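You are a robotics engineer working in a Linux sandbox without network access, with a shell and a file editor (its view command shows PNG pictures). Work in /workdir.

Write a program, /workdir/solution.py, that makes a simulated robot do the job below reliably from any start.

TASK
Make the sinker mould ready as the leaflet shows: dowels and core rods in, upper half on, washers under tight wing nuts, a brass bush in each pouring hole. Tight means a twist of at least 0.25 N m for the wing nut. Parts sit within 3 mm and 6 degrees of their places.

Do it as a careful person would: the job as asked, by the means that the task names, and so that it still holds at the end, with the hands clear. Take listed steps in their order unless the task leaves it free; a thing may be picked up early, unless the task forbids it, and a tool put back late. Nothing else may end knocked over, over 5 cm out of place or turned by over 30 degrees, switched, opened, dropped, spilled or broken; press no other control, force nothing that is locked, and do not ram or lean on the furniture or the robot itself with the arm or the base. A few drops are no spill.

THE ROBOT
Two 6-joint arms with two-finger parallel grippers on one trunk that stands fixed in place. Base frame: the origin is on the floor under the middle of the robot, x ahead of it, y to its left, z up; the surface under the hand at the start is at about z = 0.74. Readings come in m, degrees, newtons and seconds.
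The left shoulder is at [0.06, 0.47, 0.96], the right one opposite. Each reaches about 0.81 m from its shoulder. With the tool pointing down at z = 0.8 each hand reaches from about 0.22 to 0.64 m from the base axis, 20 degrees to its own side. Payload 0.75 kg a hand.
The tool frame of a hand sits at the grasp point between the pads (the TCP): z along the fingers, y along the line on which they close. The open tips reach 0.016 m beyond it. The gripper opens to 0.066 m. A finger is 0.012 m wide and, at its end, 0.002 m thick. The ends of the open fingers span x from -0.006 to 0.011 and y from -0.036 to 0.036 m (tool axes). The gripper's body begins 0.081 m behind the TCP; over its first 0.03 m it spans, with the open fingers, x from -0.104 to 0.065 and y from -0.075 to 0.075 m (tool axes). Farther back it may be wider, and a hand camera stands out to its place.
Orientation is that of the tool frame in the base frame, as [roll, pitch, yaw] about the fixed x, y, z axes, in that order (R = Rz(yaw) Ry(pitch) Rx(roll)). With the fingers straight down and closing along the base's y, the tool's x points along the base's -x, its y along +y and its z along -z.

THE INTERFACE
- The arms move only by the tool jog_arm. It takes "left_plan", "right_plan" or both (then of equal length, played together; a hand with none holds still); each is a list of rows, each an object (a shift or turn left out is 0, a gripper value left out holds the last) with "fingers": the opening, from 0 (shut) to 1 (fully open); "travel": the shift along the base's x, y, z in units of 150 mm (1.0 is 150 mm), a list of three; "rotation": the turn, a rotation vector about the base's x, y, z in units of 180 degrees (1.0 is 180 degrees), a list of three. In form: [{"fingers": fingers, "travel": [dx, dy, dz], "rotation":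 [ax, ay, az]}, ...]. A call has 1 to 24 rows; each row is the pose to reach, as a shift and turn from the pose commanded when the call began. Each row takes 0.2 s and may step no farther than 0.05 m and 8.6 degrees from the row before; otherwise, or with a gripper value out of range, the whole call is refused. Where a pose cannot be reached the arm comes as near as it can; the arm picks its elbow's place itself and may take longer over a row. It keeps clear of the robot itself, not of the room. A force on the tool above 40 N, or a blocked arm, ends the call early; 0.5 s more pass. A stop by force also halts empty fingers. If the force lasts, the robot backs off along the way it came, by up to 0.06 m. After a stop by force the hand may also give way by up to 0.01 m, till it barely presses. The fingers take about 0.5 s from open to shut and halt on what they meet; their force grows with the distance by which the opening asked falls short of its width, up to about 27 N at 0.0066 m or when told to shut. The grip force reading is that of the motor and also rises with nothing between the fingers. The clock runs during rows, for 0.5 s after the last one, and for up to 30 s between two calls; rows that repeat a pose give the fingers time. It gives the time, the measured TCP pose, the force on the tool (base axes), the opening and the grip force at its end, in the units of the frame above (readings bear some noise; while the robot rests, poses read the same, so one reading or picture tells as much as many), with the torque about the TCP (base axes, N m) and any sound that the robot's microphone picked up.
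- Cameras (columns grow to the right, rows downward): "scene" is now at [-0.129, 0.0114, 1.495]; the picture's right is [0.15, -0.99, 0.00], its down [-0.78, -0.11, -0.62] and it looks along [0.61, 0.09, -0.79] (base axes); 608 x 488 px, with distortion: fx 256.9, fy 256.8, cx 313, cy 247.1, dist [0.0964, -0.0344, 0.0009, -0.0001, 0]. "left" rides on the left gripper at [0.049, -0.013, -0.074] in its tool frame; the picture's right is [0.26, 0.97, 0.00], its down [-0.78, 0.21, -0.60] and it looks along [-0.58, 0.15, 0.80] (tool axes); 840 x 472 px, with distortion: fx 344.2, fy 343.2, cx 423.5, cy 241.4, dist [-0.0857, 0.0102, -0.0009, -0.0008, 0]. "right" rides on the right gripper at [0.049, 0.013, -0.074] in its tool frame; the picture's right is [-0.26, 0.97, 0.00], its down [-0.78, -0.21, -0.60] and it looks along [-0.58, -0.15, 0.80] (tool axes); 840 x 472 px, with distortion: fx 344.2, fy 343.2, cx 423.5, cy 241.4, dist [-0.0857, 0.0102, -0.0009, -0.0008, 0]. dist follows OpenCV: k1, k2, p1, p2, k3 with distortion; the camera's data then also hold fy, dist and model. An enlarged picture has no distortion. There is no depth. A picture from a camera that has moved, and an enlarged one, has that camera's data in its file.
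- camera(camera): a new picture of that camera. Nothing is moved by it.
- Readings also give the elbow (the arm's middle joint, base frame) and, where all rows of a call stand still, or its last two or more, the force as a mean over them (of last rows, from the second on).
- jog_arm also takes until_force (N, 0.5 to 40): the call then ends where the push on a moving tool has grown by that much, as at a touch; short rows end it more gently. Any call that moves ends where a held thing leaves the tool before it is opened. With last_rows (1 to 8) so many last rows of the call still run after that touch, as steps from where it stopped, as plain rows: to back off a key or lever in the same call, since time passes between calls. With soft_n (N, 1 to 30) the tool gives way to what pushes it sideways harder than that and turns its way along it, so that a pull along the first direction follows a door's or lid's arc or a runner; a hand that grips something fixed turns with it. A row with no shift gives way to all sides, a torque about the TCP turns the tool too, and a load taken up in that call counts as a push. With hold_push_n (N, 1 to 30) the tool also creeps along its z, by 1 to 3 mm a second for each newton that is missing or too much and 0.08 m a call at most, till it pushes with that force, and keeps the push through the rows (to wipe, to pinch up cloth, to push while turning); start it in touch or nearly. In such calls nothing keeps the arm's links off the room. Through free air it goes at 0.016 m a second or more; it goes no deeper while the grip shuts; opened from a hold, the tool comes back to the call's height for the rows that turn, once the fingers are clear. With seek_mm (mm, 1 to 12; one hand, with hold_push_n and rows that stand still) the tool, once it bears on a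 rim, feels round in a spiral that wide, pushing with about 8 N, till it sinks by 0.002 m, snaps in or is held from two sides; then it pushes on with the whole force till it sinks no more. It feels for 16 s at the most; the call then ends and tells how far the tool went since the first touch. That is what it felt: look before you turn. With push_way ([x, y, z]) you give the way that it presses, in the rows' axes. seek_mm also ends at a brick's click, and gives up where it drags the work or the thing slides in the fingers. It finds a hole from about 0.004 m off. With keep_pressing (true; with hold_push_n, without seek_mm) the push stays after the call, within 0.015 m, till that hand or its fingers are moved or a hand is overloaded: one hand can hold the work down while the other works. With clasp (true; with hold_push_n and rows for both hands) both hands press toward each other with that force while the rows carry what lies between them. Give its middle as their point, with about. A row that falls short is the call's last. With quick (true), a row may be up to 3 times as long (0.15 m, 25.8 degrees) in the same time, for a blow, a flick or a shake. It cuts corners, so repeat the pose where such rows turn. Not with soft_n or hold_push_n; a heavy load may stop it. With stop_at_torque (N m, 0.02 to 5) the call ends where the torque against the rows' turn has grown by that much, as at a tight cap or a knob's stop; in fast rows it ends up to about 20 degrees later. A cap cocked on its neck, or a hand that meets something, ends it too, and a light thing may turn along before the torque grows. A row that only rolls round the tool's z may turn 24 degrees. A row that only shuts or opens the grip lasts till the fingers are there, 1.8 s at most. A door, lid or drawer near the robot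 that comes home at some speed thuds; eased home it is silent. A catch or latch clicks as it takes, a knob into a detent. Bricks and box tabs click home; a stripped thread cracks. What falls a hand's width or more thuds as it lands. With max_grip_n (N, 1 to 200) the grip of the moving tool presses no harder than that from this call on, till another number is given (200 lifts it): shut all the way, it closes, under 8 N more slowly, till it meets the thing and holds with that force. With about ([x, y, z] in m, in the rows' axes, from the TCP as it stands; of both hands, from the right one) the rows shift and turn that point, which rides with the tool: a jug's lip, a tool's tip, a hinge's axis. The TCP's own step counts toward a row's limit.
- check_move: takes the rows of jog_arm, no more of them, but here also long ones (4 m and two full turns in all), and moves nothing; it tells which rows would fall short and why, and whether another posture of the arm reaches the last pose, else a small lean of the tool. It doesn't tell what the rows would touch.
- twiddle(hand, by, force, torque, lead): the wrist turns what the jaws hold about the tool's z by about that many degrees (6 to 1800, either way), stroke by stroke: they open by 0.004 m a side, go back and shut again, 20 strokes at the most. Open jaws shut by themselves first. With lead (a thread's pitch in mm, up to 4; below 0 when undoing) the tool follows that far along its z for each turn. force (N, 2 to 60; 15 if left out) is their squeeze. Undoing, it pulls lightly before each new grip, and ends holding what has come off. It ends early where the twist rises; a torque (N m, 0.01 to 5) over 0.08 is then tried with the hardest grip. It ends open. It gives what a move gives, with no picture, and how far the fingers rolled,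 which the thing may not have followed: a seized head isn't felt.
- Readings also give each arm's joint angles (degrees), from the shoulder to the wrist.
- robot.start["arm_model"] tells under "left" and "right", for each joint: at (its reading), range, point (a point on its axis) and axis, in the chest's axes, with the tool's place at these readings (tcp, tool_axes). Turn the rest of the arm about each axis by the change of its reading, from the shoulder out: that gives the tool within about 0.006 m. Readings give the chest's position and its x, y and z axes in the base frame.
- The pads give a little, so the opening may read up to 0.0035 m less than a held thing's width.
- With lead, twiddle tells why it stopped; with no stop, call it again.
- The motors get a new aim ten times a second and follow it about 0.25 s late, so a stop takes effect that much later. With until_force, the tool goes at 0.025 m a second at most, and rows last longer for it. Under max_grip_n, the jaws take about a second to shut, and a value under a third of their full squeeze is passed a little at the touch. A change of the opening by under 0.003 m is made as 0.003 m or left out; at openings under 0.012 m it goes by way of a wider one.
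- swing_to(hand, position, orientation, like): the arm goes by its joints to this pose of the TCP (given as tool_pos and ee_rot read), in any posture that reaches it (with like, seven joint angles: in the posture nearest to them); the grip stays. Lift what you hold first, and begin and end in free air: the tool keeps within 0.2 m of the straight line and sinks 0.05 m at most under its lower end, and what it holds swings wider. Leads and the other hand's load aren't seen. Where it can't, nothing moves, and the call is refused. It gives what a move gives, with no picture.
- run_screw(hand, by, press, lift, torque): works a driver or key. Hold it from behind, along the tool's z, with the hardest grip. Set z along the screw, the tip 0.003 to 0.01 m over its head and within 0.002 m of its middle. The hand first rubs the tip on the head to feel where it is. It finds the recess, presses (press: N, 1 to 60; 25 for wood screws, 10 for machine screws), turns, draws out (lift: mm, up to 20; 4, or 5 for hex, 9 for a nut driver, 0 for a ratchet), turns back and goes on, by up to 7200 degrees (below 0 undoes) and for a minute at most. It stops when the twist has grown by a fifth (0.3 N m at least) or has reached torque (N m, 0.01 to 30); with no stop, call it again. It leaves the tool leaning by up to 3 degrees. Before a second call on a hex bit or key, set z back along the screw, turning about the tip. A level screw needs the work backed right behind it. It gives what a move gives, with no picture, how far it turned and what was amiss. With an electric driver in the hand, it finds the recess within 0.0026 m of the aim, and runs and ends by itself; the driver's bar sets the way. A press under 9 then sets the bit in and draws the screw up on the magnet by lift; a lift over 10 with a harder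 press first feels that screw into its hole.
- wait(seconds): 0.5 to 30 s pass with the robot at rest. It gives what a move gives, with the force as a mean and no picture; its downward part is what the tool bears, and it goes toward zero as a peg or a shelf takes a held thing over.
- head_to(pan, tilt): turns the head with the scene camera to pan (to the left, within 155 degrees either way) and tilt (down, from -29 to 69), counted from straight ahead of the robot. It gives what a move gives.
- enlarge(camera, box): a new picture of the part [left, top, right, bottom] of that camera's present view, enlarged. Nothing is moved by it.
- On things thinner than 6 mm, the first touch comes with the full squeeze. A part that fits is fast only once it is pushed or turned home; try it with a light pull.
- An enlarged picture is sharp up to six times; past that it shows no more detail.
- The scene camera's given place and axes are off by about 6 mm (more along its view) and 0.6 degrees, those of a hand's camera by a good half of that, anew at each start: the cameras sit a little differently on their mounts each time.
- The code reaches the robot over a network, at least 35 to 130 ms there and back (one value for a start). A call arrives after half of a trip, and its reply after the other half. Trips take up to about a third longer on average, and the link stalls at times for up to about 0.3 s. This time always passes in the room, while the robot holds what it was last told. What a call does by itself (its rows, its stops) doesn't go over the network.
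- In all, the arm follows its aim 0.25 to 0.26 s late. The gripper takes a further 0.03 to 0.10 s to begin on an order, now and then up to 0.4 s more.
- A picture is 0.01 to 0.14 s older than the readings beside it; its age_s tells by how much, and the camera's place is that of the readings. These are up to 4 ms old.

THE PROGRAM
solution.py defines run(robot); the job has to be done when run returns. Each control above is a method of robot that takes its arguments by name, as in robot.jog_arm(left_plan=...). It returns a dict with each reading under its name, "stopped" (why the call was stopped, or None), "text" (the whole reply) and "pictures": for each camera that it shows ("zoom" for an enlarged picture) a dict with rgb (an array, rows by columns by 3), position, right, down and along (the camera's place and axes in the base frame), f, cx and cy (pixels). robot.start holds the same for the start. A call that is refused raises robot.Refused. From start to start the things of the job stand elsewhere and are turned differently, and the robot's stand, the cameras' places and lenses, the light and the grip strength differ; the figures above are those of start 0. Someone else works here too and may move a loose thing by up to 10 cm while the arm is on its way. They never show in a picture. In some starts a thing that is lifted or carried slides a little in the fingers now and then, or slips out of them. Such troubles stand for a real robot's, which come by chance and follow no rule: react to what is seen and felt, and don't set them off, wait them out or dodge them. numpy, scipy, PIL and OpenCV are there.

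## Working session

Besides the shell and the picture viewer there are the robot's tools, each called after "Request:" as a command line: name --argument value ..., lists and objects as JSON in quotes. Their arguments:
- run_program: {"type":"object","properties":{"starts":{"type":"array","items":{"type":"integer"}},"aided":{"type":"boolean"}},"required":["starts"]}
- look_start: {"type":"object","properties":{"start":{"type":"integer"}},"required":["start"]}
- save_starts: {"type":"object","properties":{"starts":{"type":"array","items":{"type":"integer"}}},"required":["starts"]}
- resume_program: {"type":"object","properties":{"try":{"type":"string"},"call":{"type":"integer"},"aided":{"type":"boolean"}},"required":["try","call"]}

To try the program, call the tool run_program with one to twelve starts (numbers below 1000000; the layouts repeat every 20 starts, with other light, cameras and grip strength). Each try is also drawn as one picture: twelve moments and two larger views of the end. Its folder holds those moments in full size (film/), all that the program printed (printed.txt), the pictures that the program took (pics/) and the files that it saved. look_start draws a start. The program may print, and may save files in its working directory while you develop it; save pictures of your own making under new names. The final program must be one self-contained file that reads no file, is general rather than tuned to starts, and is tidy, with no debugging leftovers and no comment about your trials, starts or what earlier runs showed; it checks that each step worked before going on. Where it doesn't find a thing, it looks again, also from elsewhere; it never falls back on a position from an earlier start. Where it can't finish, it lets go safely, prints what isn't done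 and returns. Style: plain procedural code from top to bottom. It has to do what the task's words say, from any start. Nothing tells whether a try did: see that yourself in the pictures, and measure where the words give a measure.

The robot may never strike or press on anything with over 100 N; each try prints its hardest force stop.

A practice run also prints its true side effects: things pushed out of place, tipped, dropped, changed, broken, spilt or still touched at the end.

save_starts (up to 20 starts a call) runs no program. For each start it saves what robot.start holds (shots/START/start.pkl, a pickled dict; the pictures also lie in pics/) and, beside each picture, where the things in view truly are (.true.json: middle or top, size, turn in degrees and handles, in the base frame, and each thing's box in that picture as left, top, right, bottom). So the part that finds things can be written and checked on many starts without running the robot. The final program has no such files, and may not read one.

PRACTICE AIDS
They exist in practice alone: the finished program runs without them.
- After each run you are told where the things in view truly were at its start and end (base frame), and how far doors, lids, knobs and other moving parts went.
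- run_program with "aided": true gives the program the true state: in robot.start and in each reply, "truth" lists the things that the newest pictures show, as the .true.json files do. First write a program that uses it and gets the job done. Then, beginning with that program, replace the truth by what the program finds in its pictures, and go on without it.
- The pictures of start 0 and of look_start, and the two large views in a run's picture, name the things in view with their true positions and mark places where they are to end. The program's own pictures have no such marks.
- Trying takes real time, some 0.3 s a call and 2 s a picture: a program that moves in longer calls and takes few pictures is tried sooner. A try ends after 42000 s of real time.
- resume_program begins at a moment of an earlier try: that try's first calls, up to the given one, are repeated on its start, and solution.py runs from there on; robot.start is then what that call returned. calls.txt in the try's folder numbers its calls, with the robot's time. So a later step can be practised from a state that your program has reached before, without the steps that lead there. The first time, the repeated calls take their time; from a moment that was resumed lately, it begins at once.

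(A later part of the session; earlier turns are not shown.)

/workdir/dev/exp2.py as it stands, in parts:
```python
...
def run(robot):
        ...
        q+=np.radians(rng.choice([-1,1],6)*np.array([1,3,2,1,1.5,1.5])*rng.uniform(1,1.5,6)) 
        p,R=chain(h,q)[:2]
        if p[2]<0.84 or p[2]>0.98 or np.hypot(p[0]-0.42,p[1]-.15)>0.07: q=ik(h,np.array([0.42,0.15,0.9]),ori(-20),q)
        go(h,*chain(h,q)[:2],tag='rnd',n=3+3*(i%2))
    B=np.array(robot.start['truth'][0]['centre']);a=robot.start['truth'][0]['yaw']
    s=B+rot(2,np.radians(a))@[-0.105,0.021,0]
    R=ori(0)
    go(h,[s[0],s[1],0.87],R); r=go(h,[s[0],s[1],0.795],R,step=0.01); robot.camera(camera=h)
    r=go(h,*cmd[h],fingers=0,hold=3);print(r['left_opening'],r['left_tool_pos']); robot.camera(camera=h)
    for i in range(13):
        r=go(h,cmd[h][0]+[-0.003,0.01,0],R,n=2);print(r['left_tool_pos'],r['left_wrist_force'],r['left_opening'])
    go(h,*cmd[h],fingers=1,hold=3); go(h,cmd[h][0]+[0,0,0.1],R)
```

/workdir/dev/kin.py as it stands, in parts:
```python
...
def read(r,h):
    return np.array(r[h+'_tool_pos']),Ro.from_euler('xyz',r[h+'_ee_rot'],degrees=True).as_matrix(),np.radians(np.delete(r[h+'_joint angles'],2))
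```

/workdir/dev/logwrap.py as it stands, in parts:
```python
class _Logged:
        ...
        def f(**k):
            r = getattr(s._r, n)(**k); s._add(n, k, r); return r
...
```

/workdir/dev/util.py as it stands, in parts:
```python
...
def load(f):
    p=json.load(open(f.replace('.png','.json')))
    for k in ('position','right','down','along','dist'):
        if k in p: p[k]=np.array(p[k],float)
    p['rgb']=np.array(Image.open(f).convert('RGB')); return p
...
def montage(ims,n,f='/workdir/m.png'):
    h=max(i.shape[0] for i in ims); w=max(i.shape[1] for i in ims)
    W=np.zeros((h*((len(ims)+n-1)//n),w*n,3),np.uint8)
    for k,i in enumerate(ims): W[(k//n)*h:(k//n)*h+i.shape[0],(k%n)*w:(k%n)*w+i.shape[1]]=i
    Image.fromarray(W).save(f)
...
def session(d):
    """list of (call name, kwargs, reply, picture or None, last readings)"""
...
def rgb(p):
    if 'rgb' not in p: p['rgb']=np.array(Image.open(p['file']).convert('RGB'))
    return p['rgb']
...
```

View /workdir/m.png

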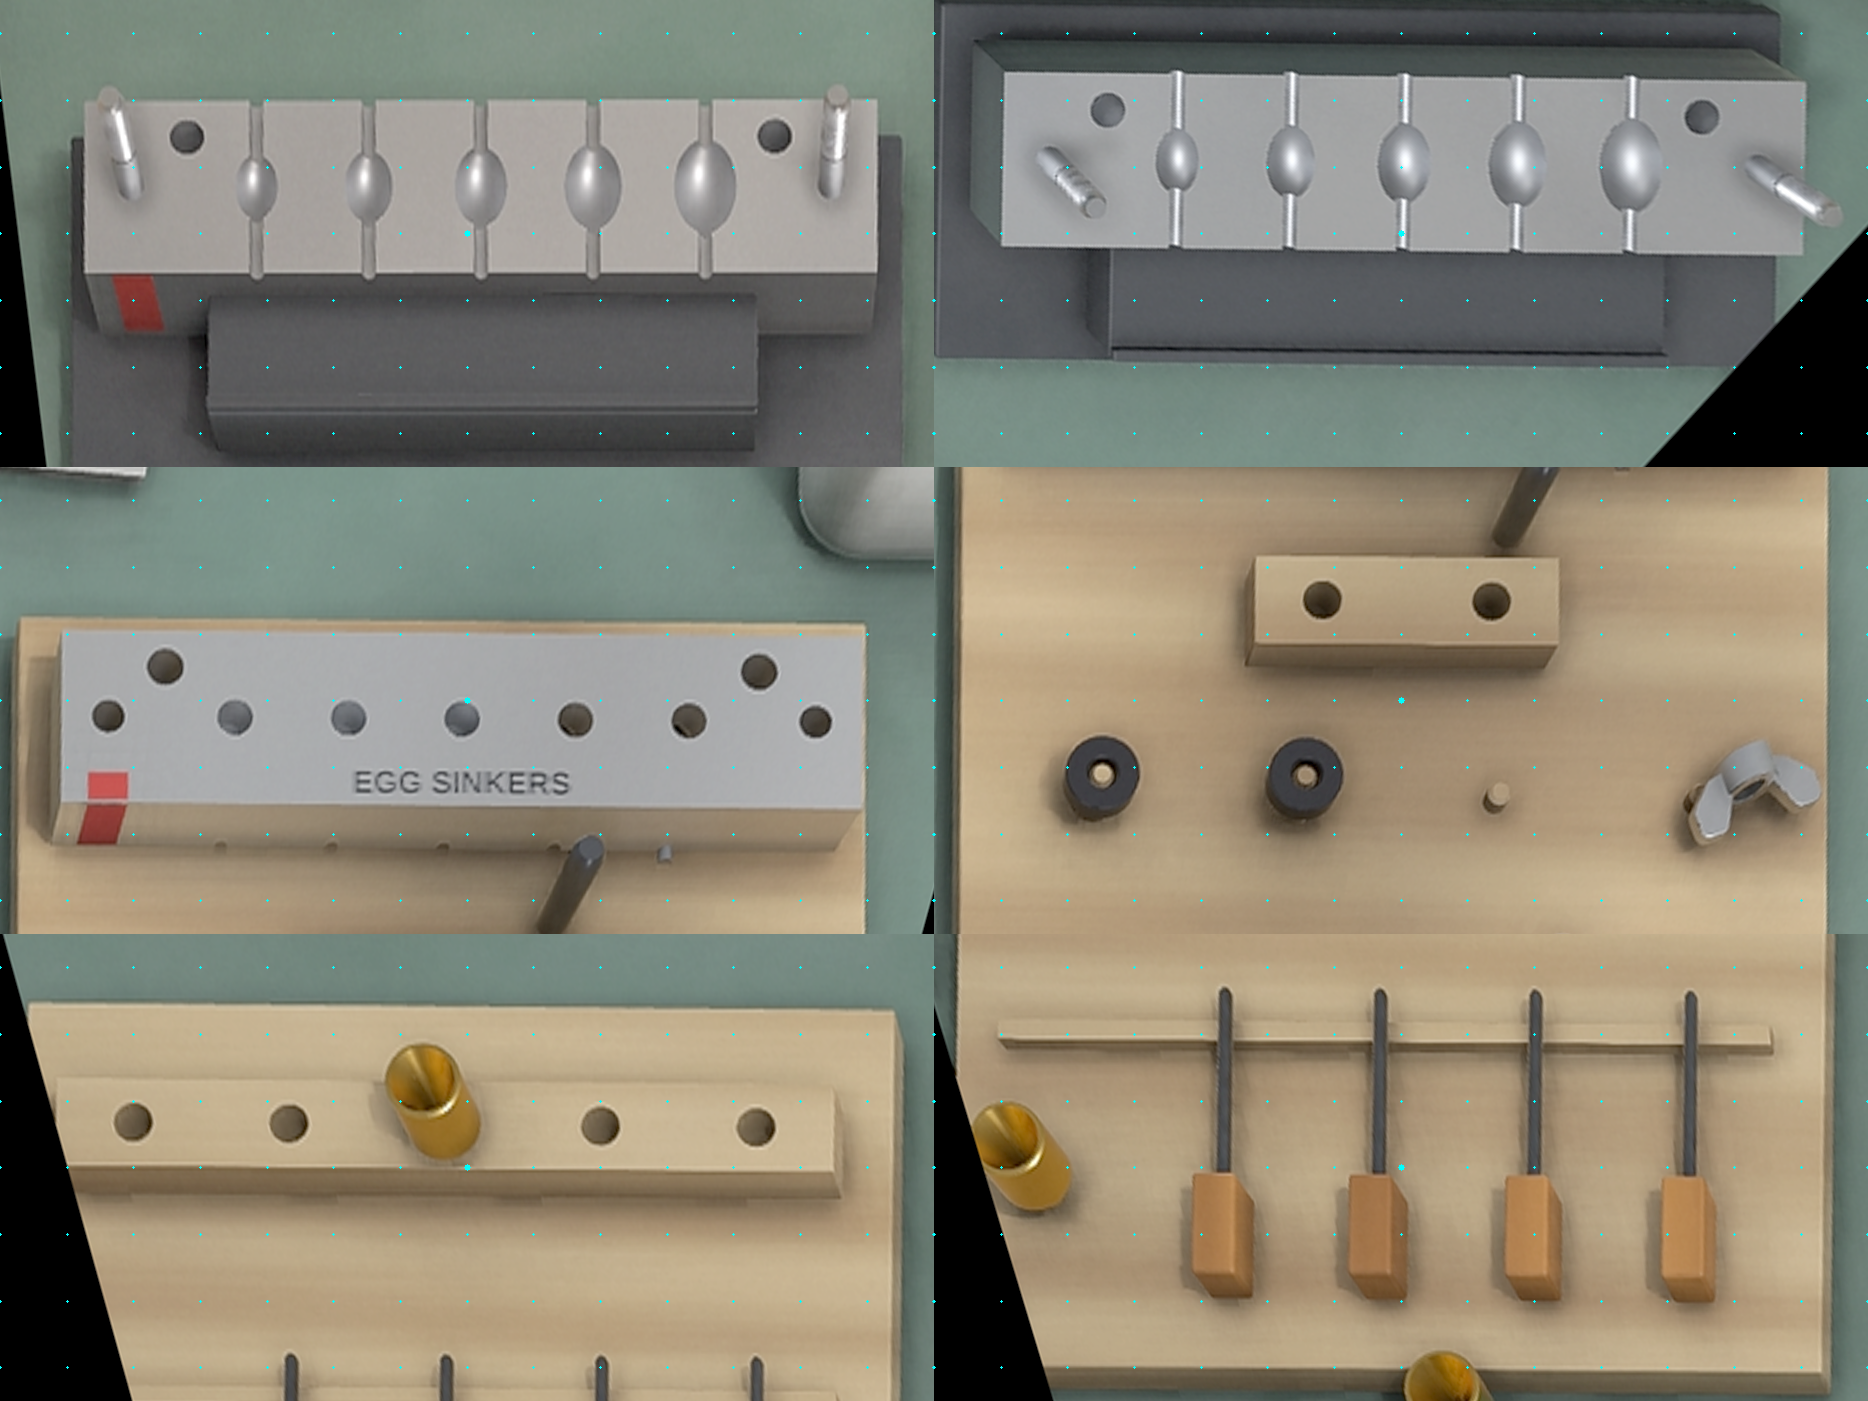

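```bash
cd /workdir/dev; cat > p_geom.py <<'E'
import cv2
import numpy as np
from scipy.spatial.transform import Rotation

MM = 0.001
DEG = np.pi / 180
TABLE = 0.74
EX, EY, EZ = np.eye(3)


# ---------------------------------------------------------------- geometry

def unit(v):
    return v / np.maximum(np.linalg.norm(v, axis=-1, keepdims=True), 1e-12)


def turn(vector):
    return cv2.Rodrigues(np.asarray(vector, float))[0]


def turn_of(R):
    return Rotation.from_matrix(R).as_rotvec()


def pose(p=(0, 0, 0), R=np.eye(3)):
    T = np.eye(4)
    T[:3, :3], T[:3, 3] = R, p
    return T


def inverse(T):
    return pose(-T[:3, :3].T @ T[:3, 3], T[:3, :3].T)


def apply(T, points):
    return np.asarray(points) @ T[:3, :3].T + T[:3, 3]


def nudge(T, d):
    """T shifted by d[:3] and turned about its own origin by d[3:], both in the outer axes."""
    return pose(T[:3, 3] + d[:3], turn(d[3:]) @ T[:3, :3])


def gap(A, B):
    """The nudge that takes B to A."""
    return np.r_[A[:3, 3] - B[:3, 3], turn_of(A[:3, :3] @ B[:3, :3].T)]


def yaw_of(T):
    return np.arctan2(T[1, 0], T[0, 0])


# ---------------------------------------------------------------- shapes (millimetres)

def loft(lo, hi, smooth=False, trust=(1, 1, 1)):
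    """A convex solid between two polygons; trust weighs its lower, side and upper edges."""
    lo, hi = np.array(lo, float) * MM, np.array(hi, float) * MM
    middle = (lo + hi).mean(0) / 2
    lo2, hi2 = np.roll(lo, -1, 0), np.roll(hi, -1, 0)
    normals = np.vstack([np.cross(hi2 - lo, hi - lo2), np.cross(lo, lo2).sum(0), np.cross(hi, hi2).sum(0)])
    anchors = np.vstack([(lo + lo2 + hi + hi2) / 4, lo.mean(0), hi.mean(0)])
    normals = unit(normals) * np.sign((normals * (anchors - middle)).sum(1, keepdims=True))
    edges = []
    for i in range(len(lo)):
        edges += [(lo[i], lo2[i], normals[i], normals[-2], True, trust[0]),
                  (lo[i], hi[i], normals[i], normals[(i - 1) % len(lo)], not smooth, trust[1]),
                  (hi[i], hi2[i], normals[i], normals[-1], True, trust[2])]
    corners = np.vstack([lo, hi])
    return dict(edges=edges, corners=corners, normals=normals, offsets=(normals * anchors).sum(1),
                middle=middle, radius=np.linalg.norm(corners - middle, axis=1).max())


def box(x0, x1, y0, y1, z0, z1, trust=(1, 1, 1)):
    outline = [(x0, y0), (x1, y0), (x1, y1), (x0, y1)]
    return loft([(x, y, z0) for x, y in outline], [(x, y, z1) for x, y in outline], trust=trust)


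def oval(x, y, z, rx, ry=None, count=24):
    a = np.arange(count) * 2 * np.pi / count
    grow = 2 / (1 + np.cos(np.pi / count))
    return np.c_[x + grow * rx * np.cos(a), y + grow * (ry or rx) * np.sin(a), np.full(count, z)]


def round_bar(x, y, z0, z1, r0, r1=None, trust=(1, 1, 1)):
    return loft(oval(x, y, z0, r0), oval(x, y, z1, r1 or r0), True, trust)


def mark(points, normal=EZ, trust=1, closed=True):
    """A line drawn on a face, such as the rim of a hole."""
    points = np.array(points, float) * MM
    ends = zip(points, np.roll(points, -1, 0) if closed else points[1:])
    return dict(edges=[(a, b, normal, normal, True, trust) for a, b in ends])


def shape(step, *pieces):
    """The pieces' solids, and their edges as points about step millimetres apart."""
    rows = []
    for piece in pieces:
        for a, b, n1, n2, sharp, trust in piece["edges"]:
            length = np.linalg.norm(b - a)
            count = int(length / (step * MM) + 0.63) or 1
            rows += [(a + (b - a) * (i + 0.5) / count, (b - a) / length, n1, n2, sharp,
                      trust * min(1, length / count / (step * MM)) ** 0.5) for i in range(count) if trust]
    names = ("point", "tangent", "n1", "n2", "sharp", "trust")
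    made = {name: np.array(column) for name, column in zip(names, zip(*rows))}
    made["solids"] = [piece for piece in pieces if "corners" in piece]
    made["corners"] = np.vstack([solid["corners"] for solid in made["solids"]])
    return made


# ---------------------------------------------------------------- pictures

def project(view, points, camera=None):
    """Pixels and depths of points; an enlarged picture has no distortion."""
    local = apply(inverse(view["T"] if camera is None else camera), points)
    depth = local[..., 2:]
    return local[..., :2] / np.maximum(depth, 0.005) * view["f"] + view["centre"], depth[..., 0]


def hidden_by(solids, T, points, eye, margin):
    """Which points the solids at T, grown by margin, hide from the eye."""
    back = inverse(T)
    points, eye = apply(back, points), apply(back, eye)
    rays = eye - points
    ways = unit(rays)
    hidden = np.zeros(len(points), bool)
    for solid in solids:
        near = np.flatnonzero(np.linalg.norm(np.cross(solid["middle"] - points, ways), axis=1)
                              < solid["radius"] + 2 * abs(margin))
        room = solid["offsets"] + margin - points[near] @ solid["normals"].T
        speed = rays[near] @ solid["normals"].T
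        t = room / np.where(np.abs(speed) < 1e-9, 1e-9, speed)
        enter = np.where(speed <= -1e-9, t, 0).max(1, initial=0)
        leave = np.where(speed > -1e-9, t, 1).min(1, initial=1)
        hidden[near] |= enter < leave
    return hidden


def outline(view, form, T, blockers, camera=None):
    """The edge points of a shape that a view shows: indices, places, pixels and pixel normals."""
    camera = view["T"] if camera is None else camera
    eye = camera[:3, 3]
    way = unit(apply(inverse(T), eye) - form["point"])
    a, b = (form["n1"] * way).sum(1), (form["n2"] * way).sum(1)
    index = np.flatnonzero((a * b < 0) | (form["sharp"] & (np.maximum(a, b) > 0.12)))
    points = apply(T, form["point"][index])
    pixels, depth = project(view, points, camera)
    keep = (depth > 0.015) & (pixels > 4).all(1) & (pixels < view["size"] - 5).all(1)
    keep[keep] = ~hidden_by(form["solids"], T, points[keep], eye, -0.2 * MM)
    for other, place, margin in blockers:
        if keep.any():
            keep[keep] = ~hidden_by(other["solids"], place, points[keep], eye, margin)
    index, points, pixels = index[keep], points[keep], pixels[keep]
    along = project(view, points + 0.1 * MM * form["tangent"][index] @ T[:3, :3].T, camera)[0] - pixels
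    return index, points, pixels, unit(along[:, ::-1] * [1, -1])


def sample(image, pixels):
    pixels = pixels.astype(np.float32)
    return cv2.remap(image, pixels[..., 0], pixels[..., 1], cv2.INTER_LINEAR, borderMode=cv2.BORDER_REPLICATE)


def contrast(slope, level):
    """How strong a change of colour is; a change of brightness alone, as at a shadow, counts less."""
    change = slope / (level + 20)
    bright = change.mean(-1, keepdims=True)
    return np.sqrt(bright[..., 0] ** 2 + 4 * ((change - bright) ** 2).sum(-1))


def edge_profiles(view, pixels, normals, reach):
    """Edge strength along each normal, in steps of one pixel from -reach to reach."""
    steps = np.arange(-reach - 1, reach + 2)
    line = pixels[:, None] + steps[None, :, None] * normals[:, None]
    side = 1.5 * normals[:, None, ::-1] * [1, -1]
    colour = sum(sample(view["smooth"], line + k * side) for k in (-1, 0, 1)) / 3
    return contrast((colour[:, 2:] - colour[:, :-2]) / 2, sample(view["level"], line[:, 1:-1]))


def edge_candidates(view, pixels, normals, reach):
    """Offsets and weights (0 to 1) of the edges that cross each normal."""
    s = edge_profiles(view, pixels, normals, reach + 1)
    left, here, right = s[:, :-2], s[:, 1:-1], s[:, 2:]
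    peak = (here > left) & (here >= right)
    offset = np.arange(-reach, reach + 1) + 0.5 * (left - right) / np.minimum(left - 2 * here + right, -1e-9) * peak
    above = np.maximum(here - view["grain"], 0)
    return offset, peak * above / (above + 0.03)


def make_view(picture, camera):
    image = picture["rgb"].astype(np.float32)
    axes = Rotation.from_matrix(np.c_[picture["right"], picture["down"], picture["along"]]).as_matrix()
    view = dict(camera=camera, rgb=picture["rgb"], T=pose(picture["position"], axes), f=picture["f"],
                centre=np.array([picture["cx"], picture["cy"]]), size=np.array(image.shape[1::-1]),
                smooth=cv2.GaussianBlur(image, (0, 0), 0.9), level=cv2.GaussianBlur(image, (0, 0), 5))
    few = view["smooth"][::4]
    view["grain"] = 2 * np.median(contrast((few[:, 2:] - few[:, :-2]) / 2, view["level"][::4, 1:-1]))
    return view


def pixel_slopes(view, camera, points, origin):
    """How pixels (n, 2) change with a nudge (6) of the points' body about origin."""
    local = apply(inverse(camera), points)
    x, y, z = local.T
    zero = np.zeros_like(z)
    shift = np.stack([np.c_[1 / z, zero, -x / z ** 2], np.c_[zero, 1 / z, -y / z ** 2]], 1) * view["f"] @ camera[:3, :3].T
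    return np.concatenate([shift, np.cross((points - origin)[:, None], shift)], 2)


def edge_maps(view, blur):
    """For eight directions of the normal, how near each pixel of the halved picture is to such an edge."""
    if "edges" not in view:
        small = cv2.pyrDown(view["smooth"])
        level = cv2.pyrDown(view["level"])
        du, dv = cv2.Sobel(small, -1, 1, 0) / 8, cv2.Sobel(small, -1, 0, 1) / 8
        s = np.stack([contrast(np.cos(a) * du + np.sin(a) * dv, level) for a in np.arange(8) * np.pi / 8], -1)
        above = np.maximum(s - s.mean(-1, keepdims=True) - 0.5 * view["grain"], 0)
        view["edges"] = (above / (above + 0.015)).astype(np.float32)
    return np.dstack([cv2.GaussianBlur(view["edges"][..., k:k + 4], (0, 0), blur / 2) for k in (0, 4)])


def search(view, pixels, normals, trust, slopes, spread, rng):
    """The nudge, drawn from the covariance spread, that lays the outline best on the picture's edges."""
    pick = rng.permutation(len(pixels))[:350]
    pixels, normals, trust, slopes = pixels[pick], normals[pick], trust[pick], slopes[pick]
    way = np.round(np.arctan2(normals[:, 1], normals[:, 0]) / (np.pi / 8)).astype(int) % 8
    root = np.linalg.cholesky(spread + 1e-14 * np.eye(len(spread)))
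    moves = (slopes @ root).astype(np.float32)
    scale = np.sqrt((moves ** 2).sum((1, 2)).mean())
    tries, width = rng.normal(size=(3000, len(root))) * rng.uniform(0.2, 1.3, (3000, 1)), 1.0
    while True:
        maps = edge_maps(view, max(1.5, 0.25 * width * scale))
        at = np.round((pixels + np.einsum("nij,kj->kni", moves, tries.astype(np.float32), optimize=True)) / 2).astype(int)
        at = np.clip(at, 0, np.array(maps.shape[1::-1]) - 1)
        score = maps[at[..., 1], at[..., 0], way] @ trust / trust.sum() * (1 - 0.004 * (tries ** 2).sum(1))
        best = tries[np.argsort(-score)[:30]]
        if width * scale < 2:
            return root @ best[0]
        width *= 0.6
        tries = np.vstack([best, np.repeat(best, 40, 0) + 0.5 * width * rng.normal(size=(1200, len(root)))])
E
cat > dims.py <<'E'
from p_geom import *
D=dict(pl_t=8,bl_y=19,bl_z=30,bl_hx=120,bl_hy=26,stud_x=106,stud_r=4,stud_z=60,stud_r2=3,stud_z2=57,dow_x=89,dow_y=15,dh_r=5.2,pitch=34,gr=2.2,
 le_hx=84,le_y=-43,le_z=23.5,lip_z=27,lip_w=3,ca0=6,ca1=.8,cb0=9.6,cb1=1.2,red0=-112,red1=-100,
 us_r=4.8,ud_r=5.4,up_r=5.2,ured0=-25,ured1=-17,
 nb_hx=130,nb_hy=100,nb_t=12,nk_hx=45,nk_x=0,nk_y0=-13,nk_y1=13,nk_z=24,nh_x=25,nh_y=0,nh_r=5.5,peg_y=-50,peg_z=21,peg_r=3.2,
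 rb_hx=130,rb_hy=100,rb_t=12,rk_hx=115,rk_y0=52,rk_y1=78,rk_z=22,rh_y=65,rh_r=5.5,ra_hx=115,ra_y0=-9,ra_y1=-5,ra_z=16.5,
 d_r=5,d_r2=3.3,d_z2=11,d_r0=4.5,d_z0=-14,w_r=11,w_i=4.6,w_h=2.5,
 h_w=6.5,h_y0=-44,h_y1=-14,r_r=2,r_y=44,b_r=11,b_z0=-3.5,b_z1=11.5,b_s=4.8,b_zs=-11.5,b_i=10)
import json,os
if os.path.exists('/workdir/dev/dims.json'): D.update(json.load(open('/workdir/dev/dims.json')))
def forms(D):
    class d: pass
    d.__dict__
    for k,v in D.items(): setattr(d,k,v)
    F={}
    y=d.bl_y;z=d.bl_z; lo=(.3,1,1)
    m=[]
    for i in range(5):
        x=(i-2)*d.pitch;a=d.ca0+i*d.ca1;b=d.cb0+i*d.cb1
        m.append(mark(oval(x,y,z,a,b),trust=.7))
        for s in(-1,1):
            for t in(-1,1): m.append(mark([(x+s*d.gr,y+t*16,z),(x+s*d.gr,y+t*25,z)],closed=False,trust=.5))
    for s in(-1,1):
        m+=[round_bar(s*d.stud_x,y,z,d.stud_z2,d.stud_r,trust=(.3,.7,0)),round_bar(s*d.stud_x,y,d.stud_z2,d.stud_z,d.stud_r,d.stud_r2,trust=(0,.5,.5)),mark(oval(s*d.dow_x,y+d.dow_y,z,d.dh_r))]
    for x in (d.red0,d.red1): m.append(mark([(x,y-d.bl_hy,d.pl_t+1),(x,y-d.bl_hy,z-1)],-EY,closed=False))
    F['base']=shape(4,box(-130,130,-55,55,0,d.pl_t,(.3,.5,.5)),box(-d.bl_hx,d.bl_hx,y-d.bl_hy,y+d.bl_hy,d.pl_t,z,lo),
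        box(-d.le_hx,d.le_hx,d.le_y,y-d.bl_hy,d.pl_t,d.le_z,(.1,.3,.3)),box(-d.le_hx,d.le_hx,d.le_y,d.le_y+d.lip_w,d.le_z,d.lip_z,(0,.3,.3)),*m)
    m=[mark(oval((i-2)*d.pitch,0,8,d.up_r)) for i in range(5)]
    for s in(-1,1): m+=[mark(oval(s*d.stud_x,0,8,d.us_r)),mark(oval(s*d.dow_x,d.dow_y,8,d.ud_r))]
    m.append(mark([(d.red0,d.ured0,8),(d.red0,d.ured1,8),(d.red1,d.ured1,8),(d.red1,d.ured0,8)],closed=False))
    F['upper']=shape(4,box(-d.bl_hx,d.bl_hx,-d.bl_hy,d.bl_hy,-8,8,lo),*m)
    F['nut board']=shape(6,box(-d.nb_hx,d.nb_hx,-d.nb_hy,d.nb_hy,0,d.nb_t,lo),box(d.nk_x-d.nk_hx,d.nk_x+d.nk_hx,d.nk_y0,d.nk_y1,d.nb_t,d.nk_z,(.2,.5,.7)),
        *[mark(oval(d.nk_x+s*d.nh_x,d.nh_y,d.nk_z,d.nh_r),trust=1.5) for s in(-1,1)],*[round_bar(x,d.peg_y,d.nb_t,d.peg_z,d.peg_r,trust=(0,.5,.7)) for x in(-90,-30,30,90)])
    F['rod board']=shape(6,box(-d.rb_hx,d.rb_hx,-d.rb_hy,d.rb_hy,0,d.rb_t,lo),box(-d.rk_hx,d.rk_hx,d.rk_y0,d.rk_y1,d.rb_t,d.rk_z,(.2,.5,.7)),
        box(-d.ra_hx,d.ra_hx,d.ra_y0,d.ra_y1,d.rb_t,d.ra_z,(.1,.3,.3)),*[mark(oval(46*i,d.rh_y,d.rk_z,d.rh_r),trust=1.5) for i in range(-2,3)])
    F['dowel']=shape(1.5,round_bar(0,0,-15,d.d_z0,d.d_r0,d.d_r,(.5,1,0)),round_bar(0,0,d.d_z0,d.d_z2,d.d_r,trust=(.3,1,.3)),round_bar(0,0,d.d_z2,15,d.d_r,d.d_r2,(0,1,1)))
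    F['washer']=shape(1.5,round_bar(0,0,-d.w_h,d.w_h,d.w_r),mark(oval(0,0,d.w_h,d.w_i),trust=.5),mark(oval(0,0,-d.w_h,d.w_i),-EZ,trust=.5))
    o=lambda yy,r: oval(0,0,yy,r,count=12)[:,[0,2,1]]
    F['rod']=shape(2.5,box(-d.h_w,d.h_w,d.h_y0,d.h_y1,-d.h_w,d.h_w),loft(o(d.h_y1,d.r_r),o(d.r_y-2,d.r_r),True,(.3,1,0)),loft(o(d.r_y-2,d.r_r),o(d.r_y,1),True,(0,1,1)))
    F['bush']=shape(2,round_bar(0,0,d.b_z0,d.b_z1,d.b_r),round_bar(0,0,d.b_zs,d.b_z0,d.b_s,trust=(1,1,.3)))
    return F
E
cat > ba.py <<'E'
# offline bundle adjustment: free camera poses, body poses and dimensions
import sys,json,pickle
from util import session,rgb,montage
from dims import *
import kin
np.set_printoptions(precision=2,suppress=True,linewidth=200)
rng=np.random.default_rng(0)
def fingers(o):
    o=o*500; S=[]
    for s in(-1,1):
        S.append(loft([(-7,s*o,18),(9,s*o,18),(9,s*(o+4),18),(-7,s*(o+4),18)],[(-22,s*o,-35),(22,s*o,-35),(22,s*(o+26),-35),(-22,s*(o+26),-35)]))
        S.append(box(-25,25,s*(o-3),s*(o+30),-80,-28))
    return shape(5,*S)
def tool(r,h):
    p,R,q=kin.read(r,h); return pose(p,R)
def draw(view,items,scale=1):
    im=cv2.resize((255*(view['rgb']/255)**.75).astype(np.uint8),None,fx=scale,fy=scale,interpolation=cv2.INTER_CUBIC)
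    for px,col in items:
        for u,v in (px+.5)*scale-.5: cv2.circle(im,(int(u*16),int(v*16)),12,col,-1,cv2.LINE_AA,4)
    return im
NAMES={'sinker mould base':'base','core rod':'rod','brass sprue bush':'bush','upper mould half':'upper','steel dowel':'dowel','thick washer':'washer'}
def setup(s):
    P,L=session(f'../data/s{s}')
    V=[]
    for p in P:
        if not p['zoom']: continue
        rgb(p); v=make_view(p,p['cam']); v['T0']=v['T'].copy(); v['read']=p['read']; v['file']=p['file']
        v['block']=[] if p['cam']=='scene' else [(fingers(p['read'][p['cam']+'_opening']),inverse(v['T'])@tool(p['read'],p['cam']))]
        V.append(v)
    B=[]
    tr=L[0][2]['truth']
    for t in tr:
        k=NAMES.get(t['name']); c=np.array(t['centre'])
        if not k or t['tilt']>1: continue
        if k=='base': c[2]=TABLE
        B.append(dict(kind=k,T=pose(c,turn(EZ*t['yaw']*DEG))))
    w=[b for b in B if b['kind']=='washer']; d=w[0]['T'][:3,3]-w[1]['T'][:3,3]
    T=max(w,key=lambda b:b['T'][1,3])['T']; c=apply(T,[.09,.05,0]);c[2]=TABLE
    B.append(dict(kind='nut board',T=pose(c,T[:3,:3])))
    r=[b for b in B if b['kind']=='bush' and abs(b['T'][2,3]-.765)<.0006]
    T=r[0]['T']; yb=B[-1]['T'][1,3]+.59
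    c=apply(T,[round((T[1,3]-yb)/.046)*.046,-.065,0]);c[2]=TABLE
    B.append(dict(kind='rod board',T=pose(c,T[:3,:3])))
    for b in B: b['T0']=b['T'].copy()
    return V,B
def outl(v,B,F,only=None):
    out=[]
    for i,b in enumerate(B):
        if only and b['kind'] not in only: continue
        bl=[(f,v['T']@T,2*MM) for f,T in v['block']]+[(F[o['kind']],o['T'],(-.2 if 'board' in o['kind'] or o['kind']=='base' else .5)*MM) for o in B if o is not b]
        o=outline(v,F[b['kind']],b['T'],bl)
        if len(o[0])>4: out.append((i,)+o)
    return out
def coarse(v,B,F,sp,sr):
    O=outl(v,B,F)
    if not O: return np.zeros(6)
    pts,px,nn=[np.vstack([o[k] for o in O]) for k in(2,3,4)]; tr=np.concatenate([F[B[o[0]]['kind']]['trust'][o[1]] for o in O])
    return search(v,px,nn,tr,-pixel_slopes(v,v['T'],pts,v['T'][:3,3]),np.diag([sp]*3+[sr]*3)**2,rng)
def measure(v,B,F,sig,dF=None):
    """normal equations over (camera 6, bodies 6 each, dims)"""
    n=6+6*len(B)+(len(dF) if dF else 0); H=np.zeros((n,n));g=np.zeros(n);sup=0;tot=0
    for i,idx,pts,px,nn in outl(v,B,F):
        b=B[i];f=F[b['kind']]
        off,w=edge_candidates(v,px,nn,int(3*sig+1)); w=w*np.exp(-off**2/(2*sig**2)); ws=w.sum(1); r=(w*off).sum(1)/(ws+1e-9); W=ws/(ws+.15)*f['trust'][idx]
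        sup+=W.sum();tot+=f['trust'][idx].sum()
        J=np.zeros((len(px),n)); J[:,:6]=-np.einsum('ni,nij->nj',nn,pixel_slopes(v,v['T'],pts,v['T'][:3,3]))
        Jb=np.einsum('ni,nij->nj',nn,pixel_slopes(v,v['T'],pts,b['T'][:3,3])); J[:,6+6*i:12+6*i]=Jb
        if dF:
            for k,df in enumerate(dF):
                if b['kind'] in df: J[:,6+6*len(B)+k]=(df[b['kind']][idx]@b['T'][:3,:3].T*Jb[:,:3]).sum(1)
        W=W/max(1,sig)**2/2; H+=J.T@(J*W[:,None]); g+=J.T@(W*r)
    return H,g,sup,tot
def show(V,B,F,n=2,scale=1):
    ims=[]
    for v in V:
        it=[(o[3],(255,0,255)) for o in outl(v,B,F)]
        ims.append(draw(v,it,scale))
    montage(ims,n)
if __name__=='__main__':
    F=forms(D);V,B=setup(0)
    sc=[v for v in V if v['camera']=='scene']
    ims=[]
    for v in [sc[1],sc[2],sc[3],V[12],V[30],V[33],V[36],V[31]]:
        for sp,sr in ([(.006,.01)] if v['camera']=='scene' else [(.008,.05),(.004,.015)]): v['T']=nudge(v['T'],coarse(v,B,F,sp,sr))
        for sig in (4,3,2,2,1.5,1.5):
            H,g,s,t=measure(v,B,F,sig); Pi=np.diag([1/.01]*3+[1/.05]*3)**2
            v['T']=nudge(v['T'],np.linalg.solve(H[:6,:6]+Pi,g[:6]))
        print(v['camera'],round(s/t,2),round(t),gap(v['T'],v['T0'])*[1e3,1e3,1e3,57,57,57],v['grain']); ims.append(v)
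    show(ims,B,F)
E
time python3 ba.py
```

```text
scene 0.74 1010 [ -2.36 -10.32 -13.82   0.42  -0.67   0.38] 0.008069819
scene 0.8 644 [-3.38 -3.52 -6.81 -0.4  -0.51  0.66] 0.007901685
scene 0.78 859 [ 1.47 -5.37 -4.51 -0.1  -0.25  0.43] 0.00747292
left 0.75 615 [ 3.08 -6.8  -0.44  0.16  0.36  0.46] 0.02003586
right 0.67 393 [-13.23  -6.8   -0.88   4.89   0.81  -2.01] 0.021570027
right 0.72 462 [-11.56   6.52  -0.34   2.46  -1.98  -2.85] 0.021660008
right 0.75 395 [-12.72  10.24   0.47   2.55  -0.27  -2.48] 0.026741346
right 0.64 420 [-6.68  2.71  1.15  2.48  0.92 -2.  ] 0.020707874
real	0m19.809s
user	0m17.527s
sys	0m1.043s
```

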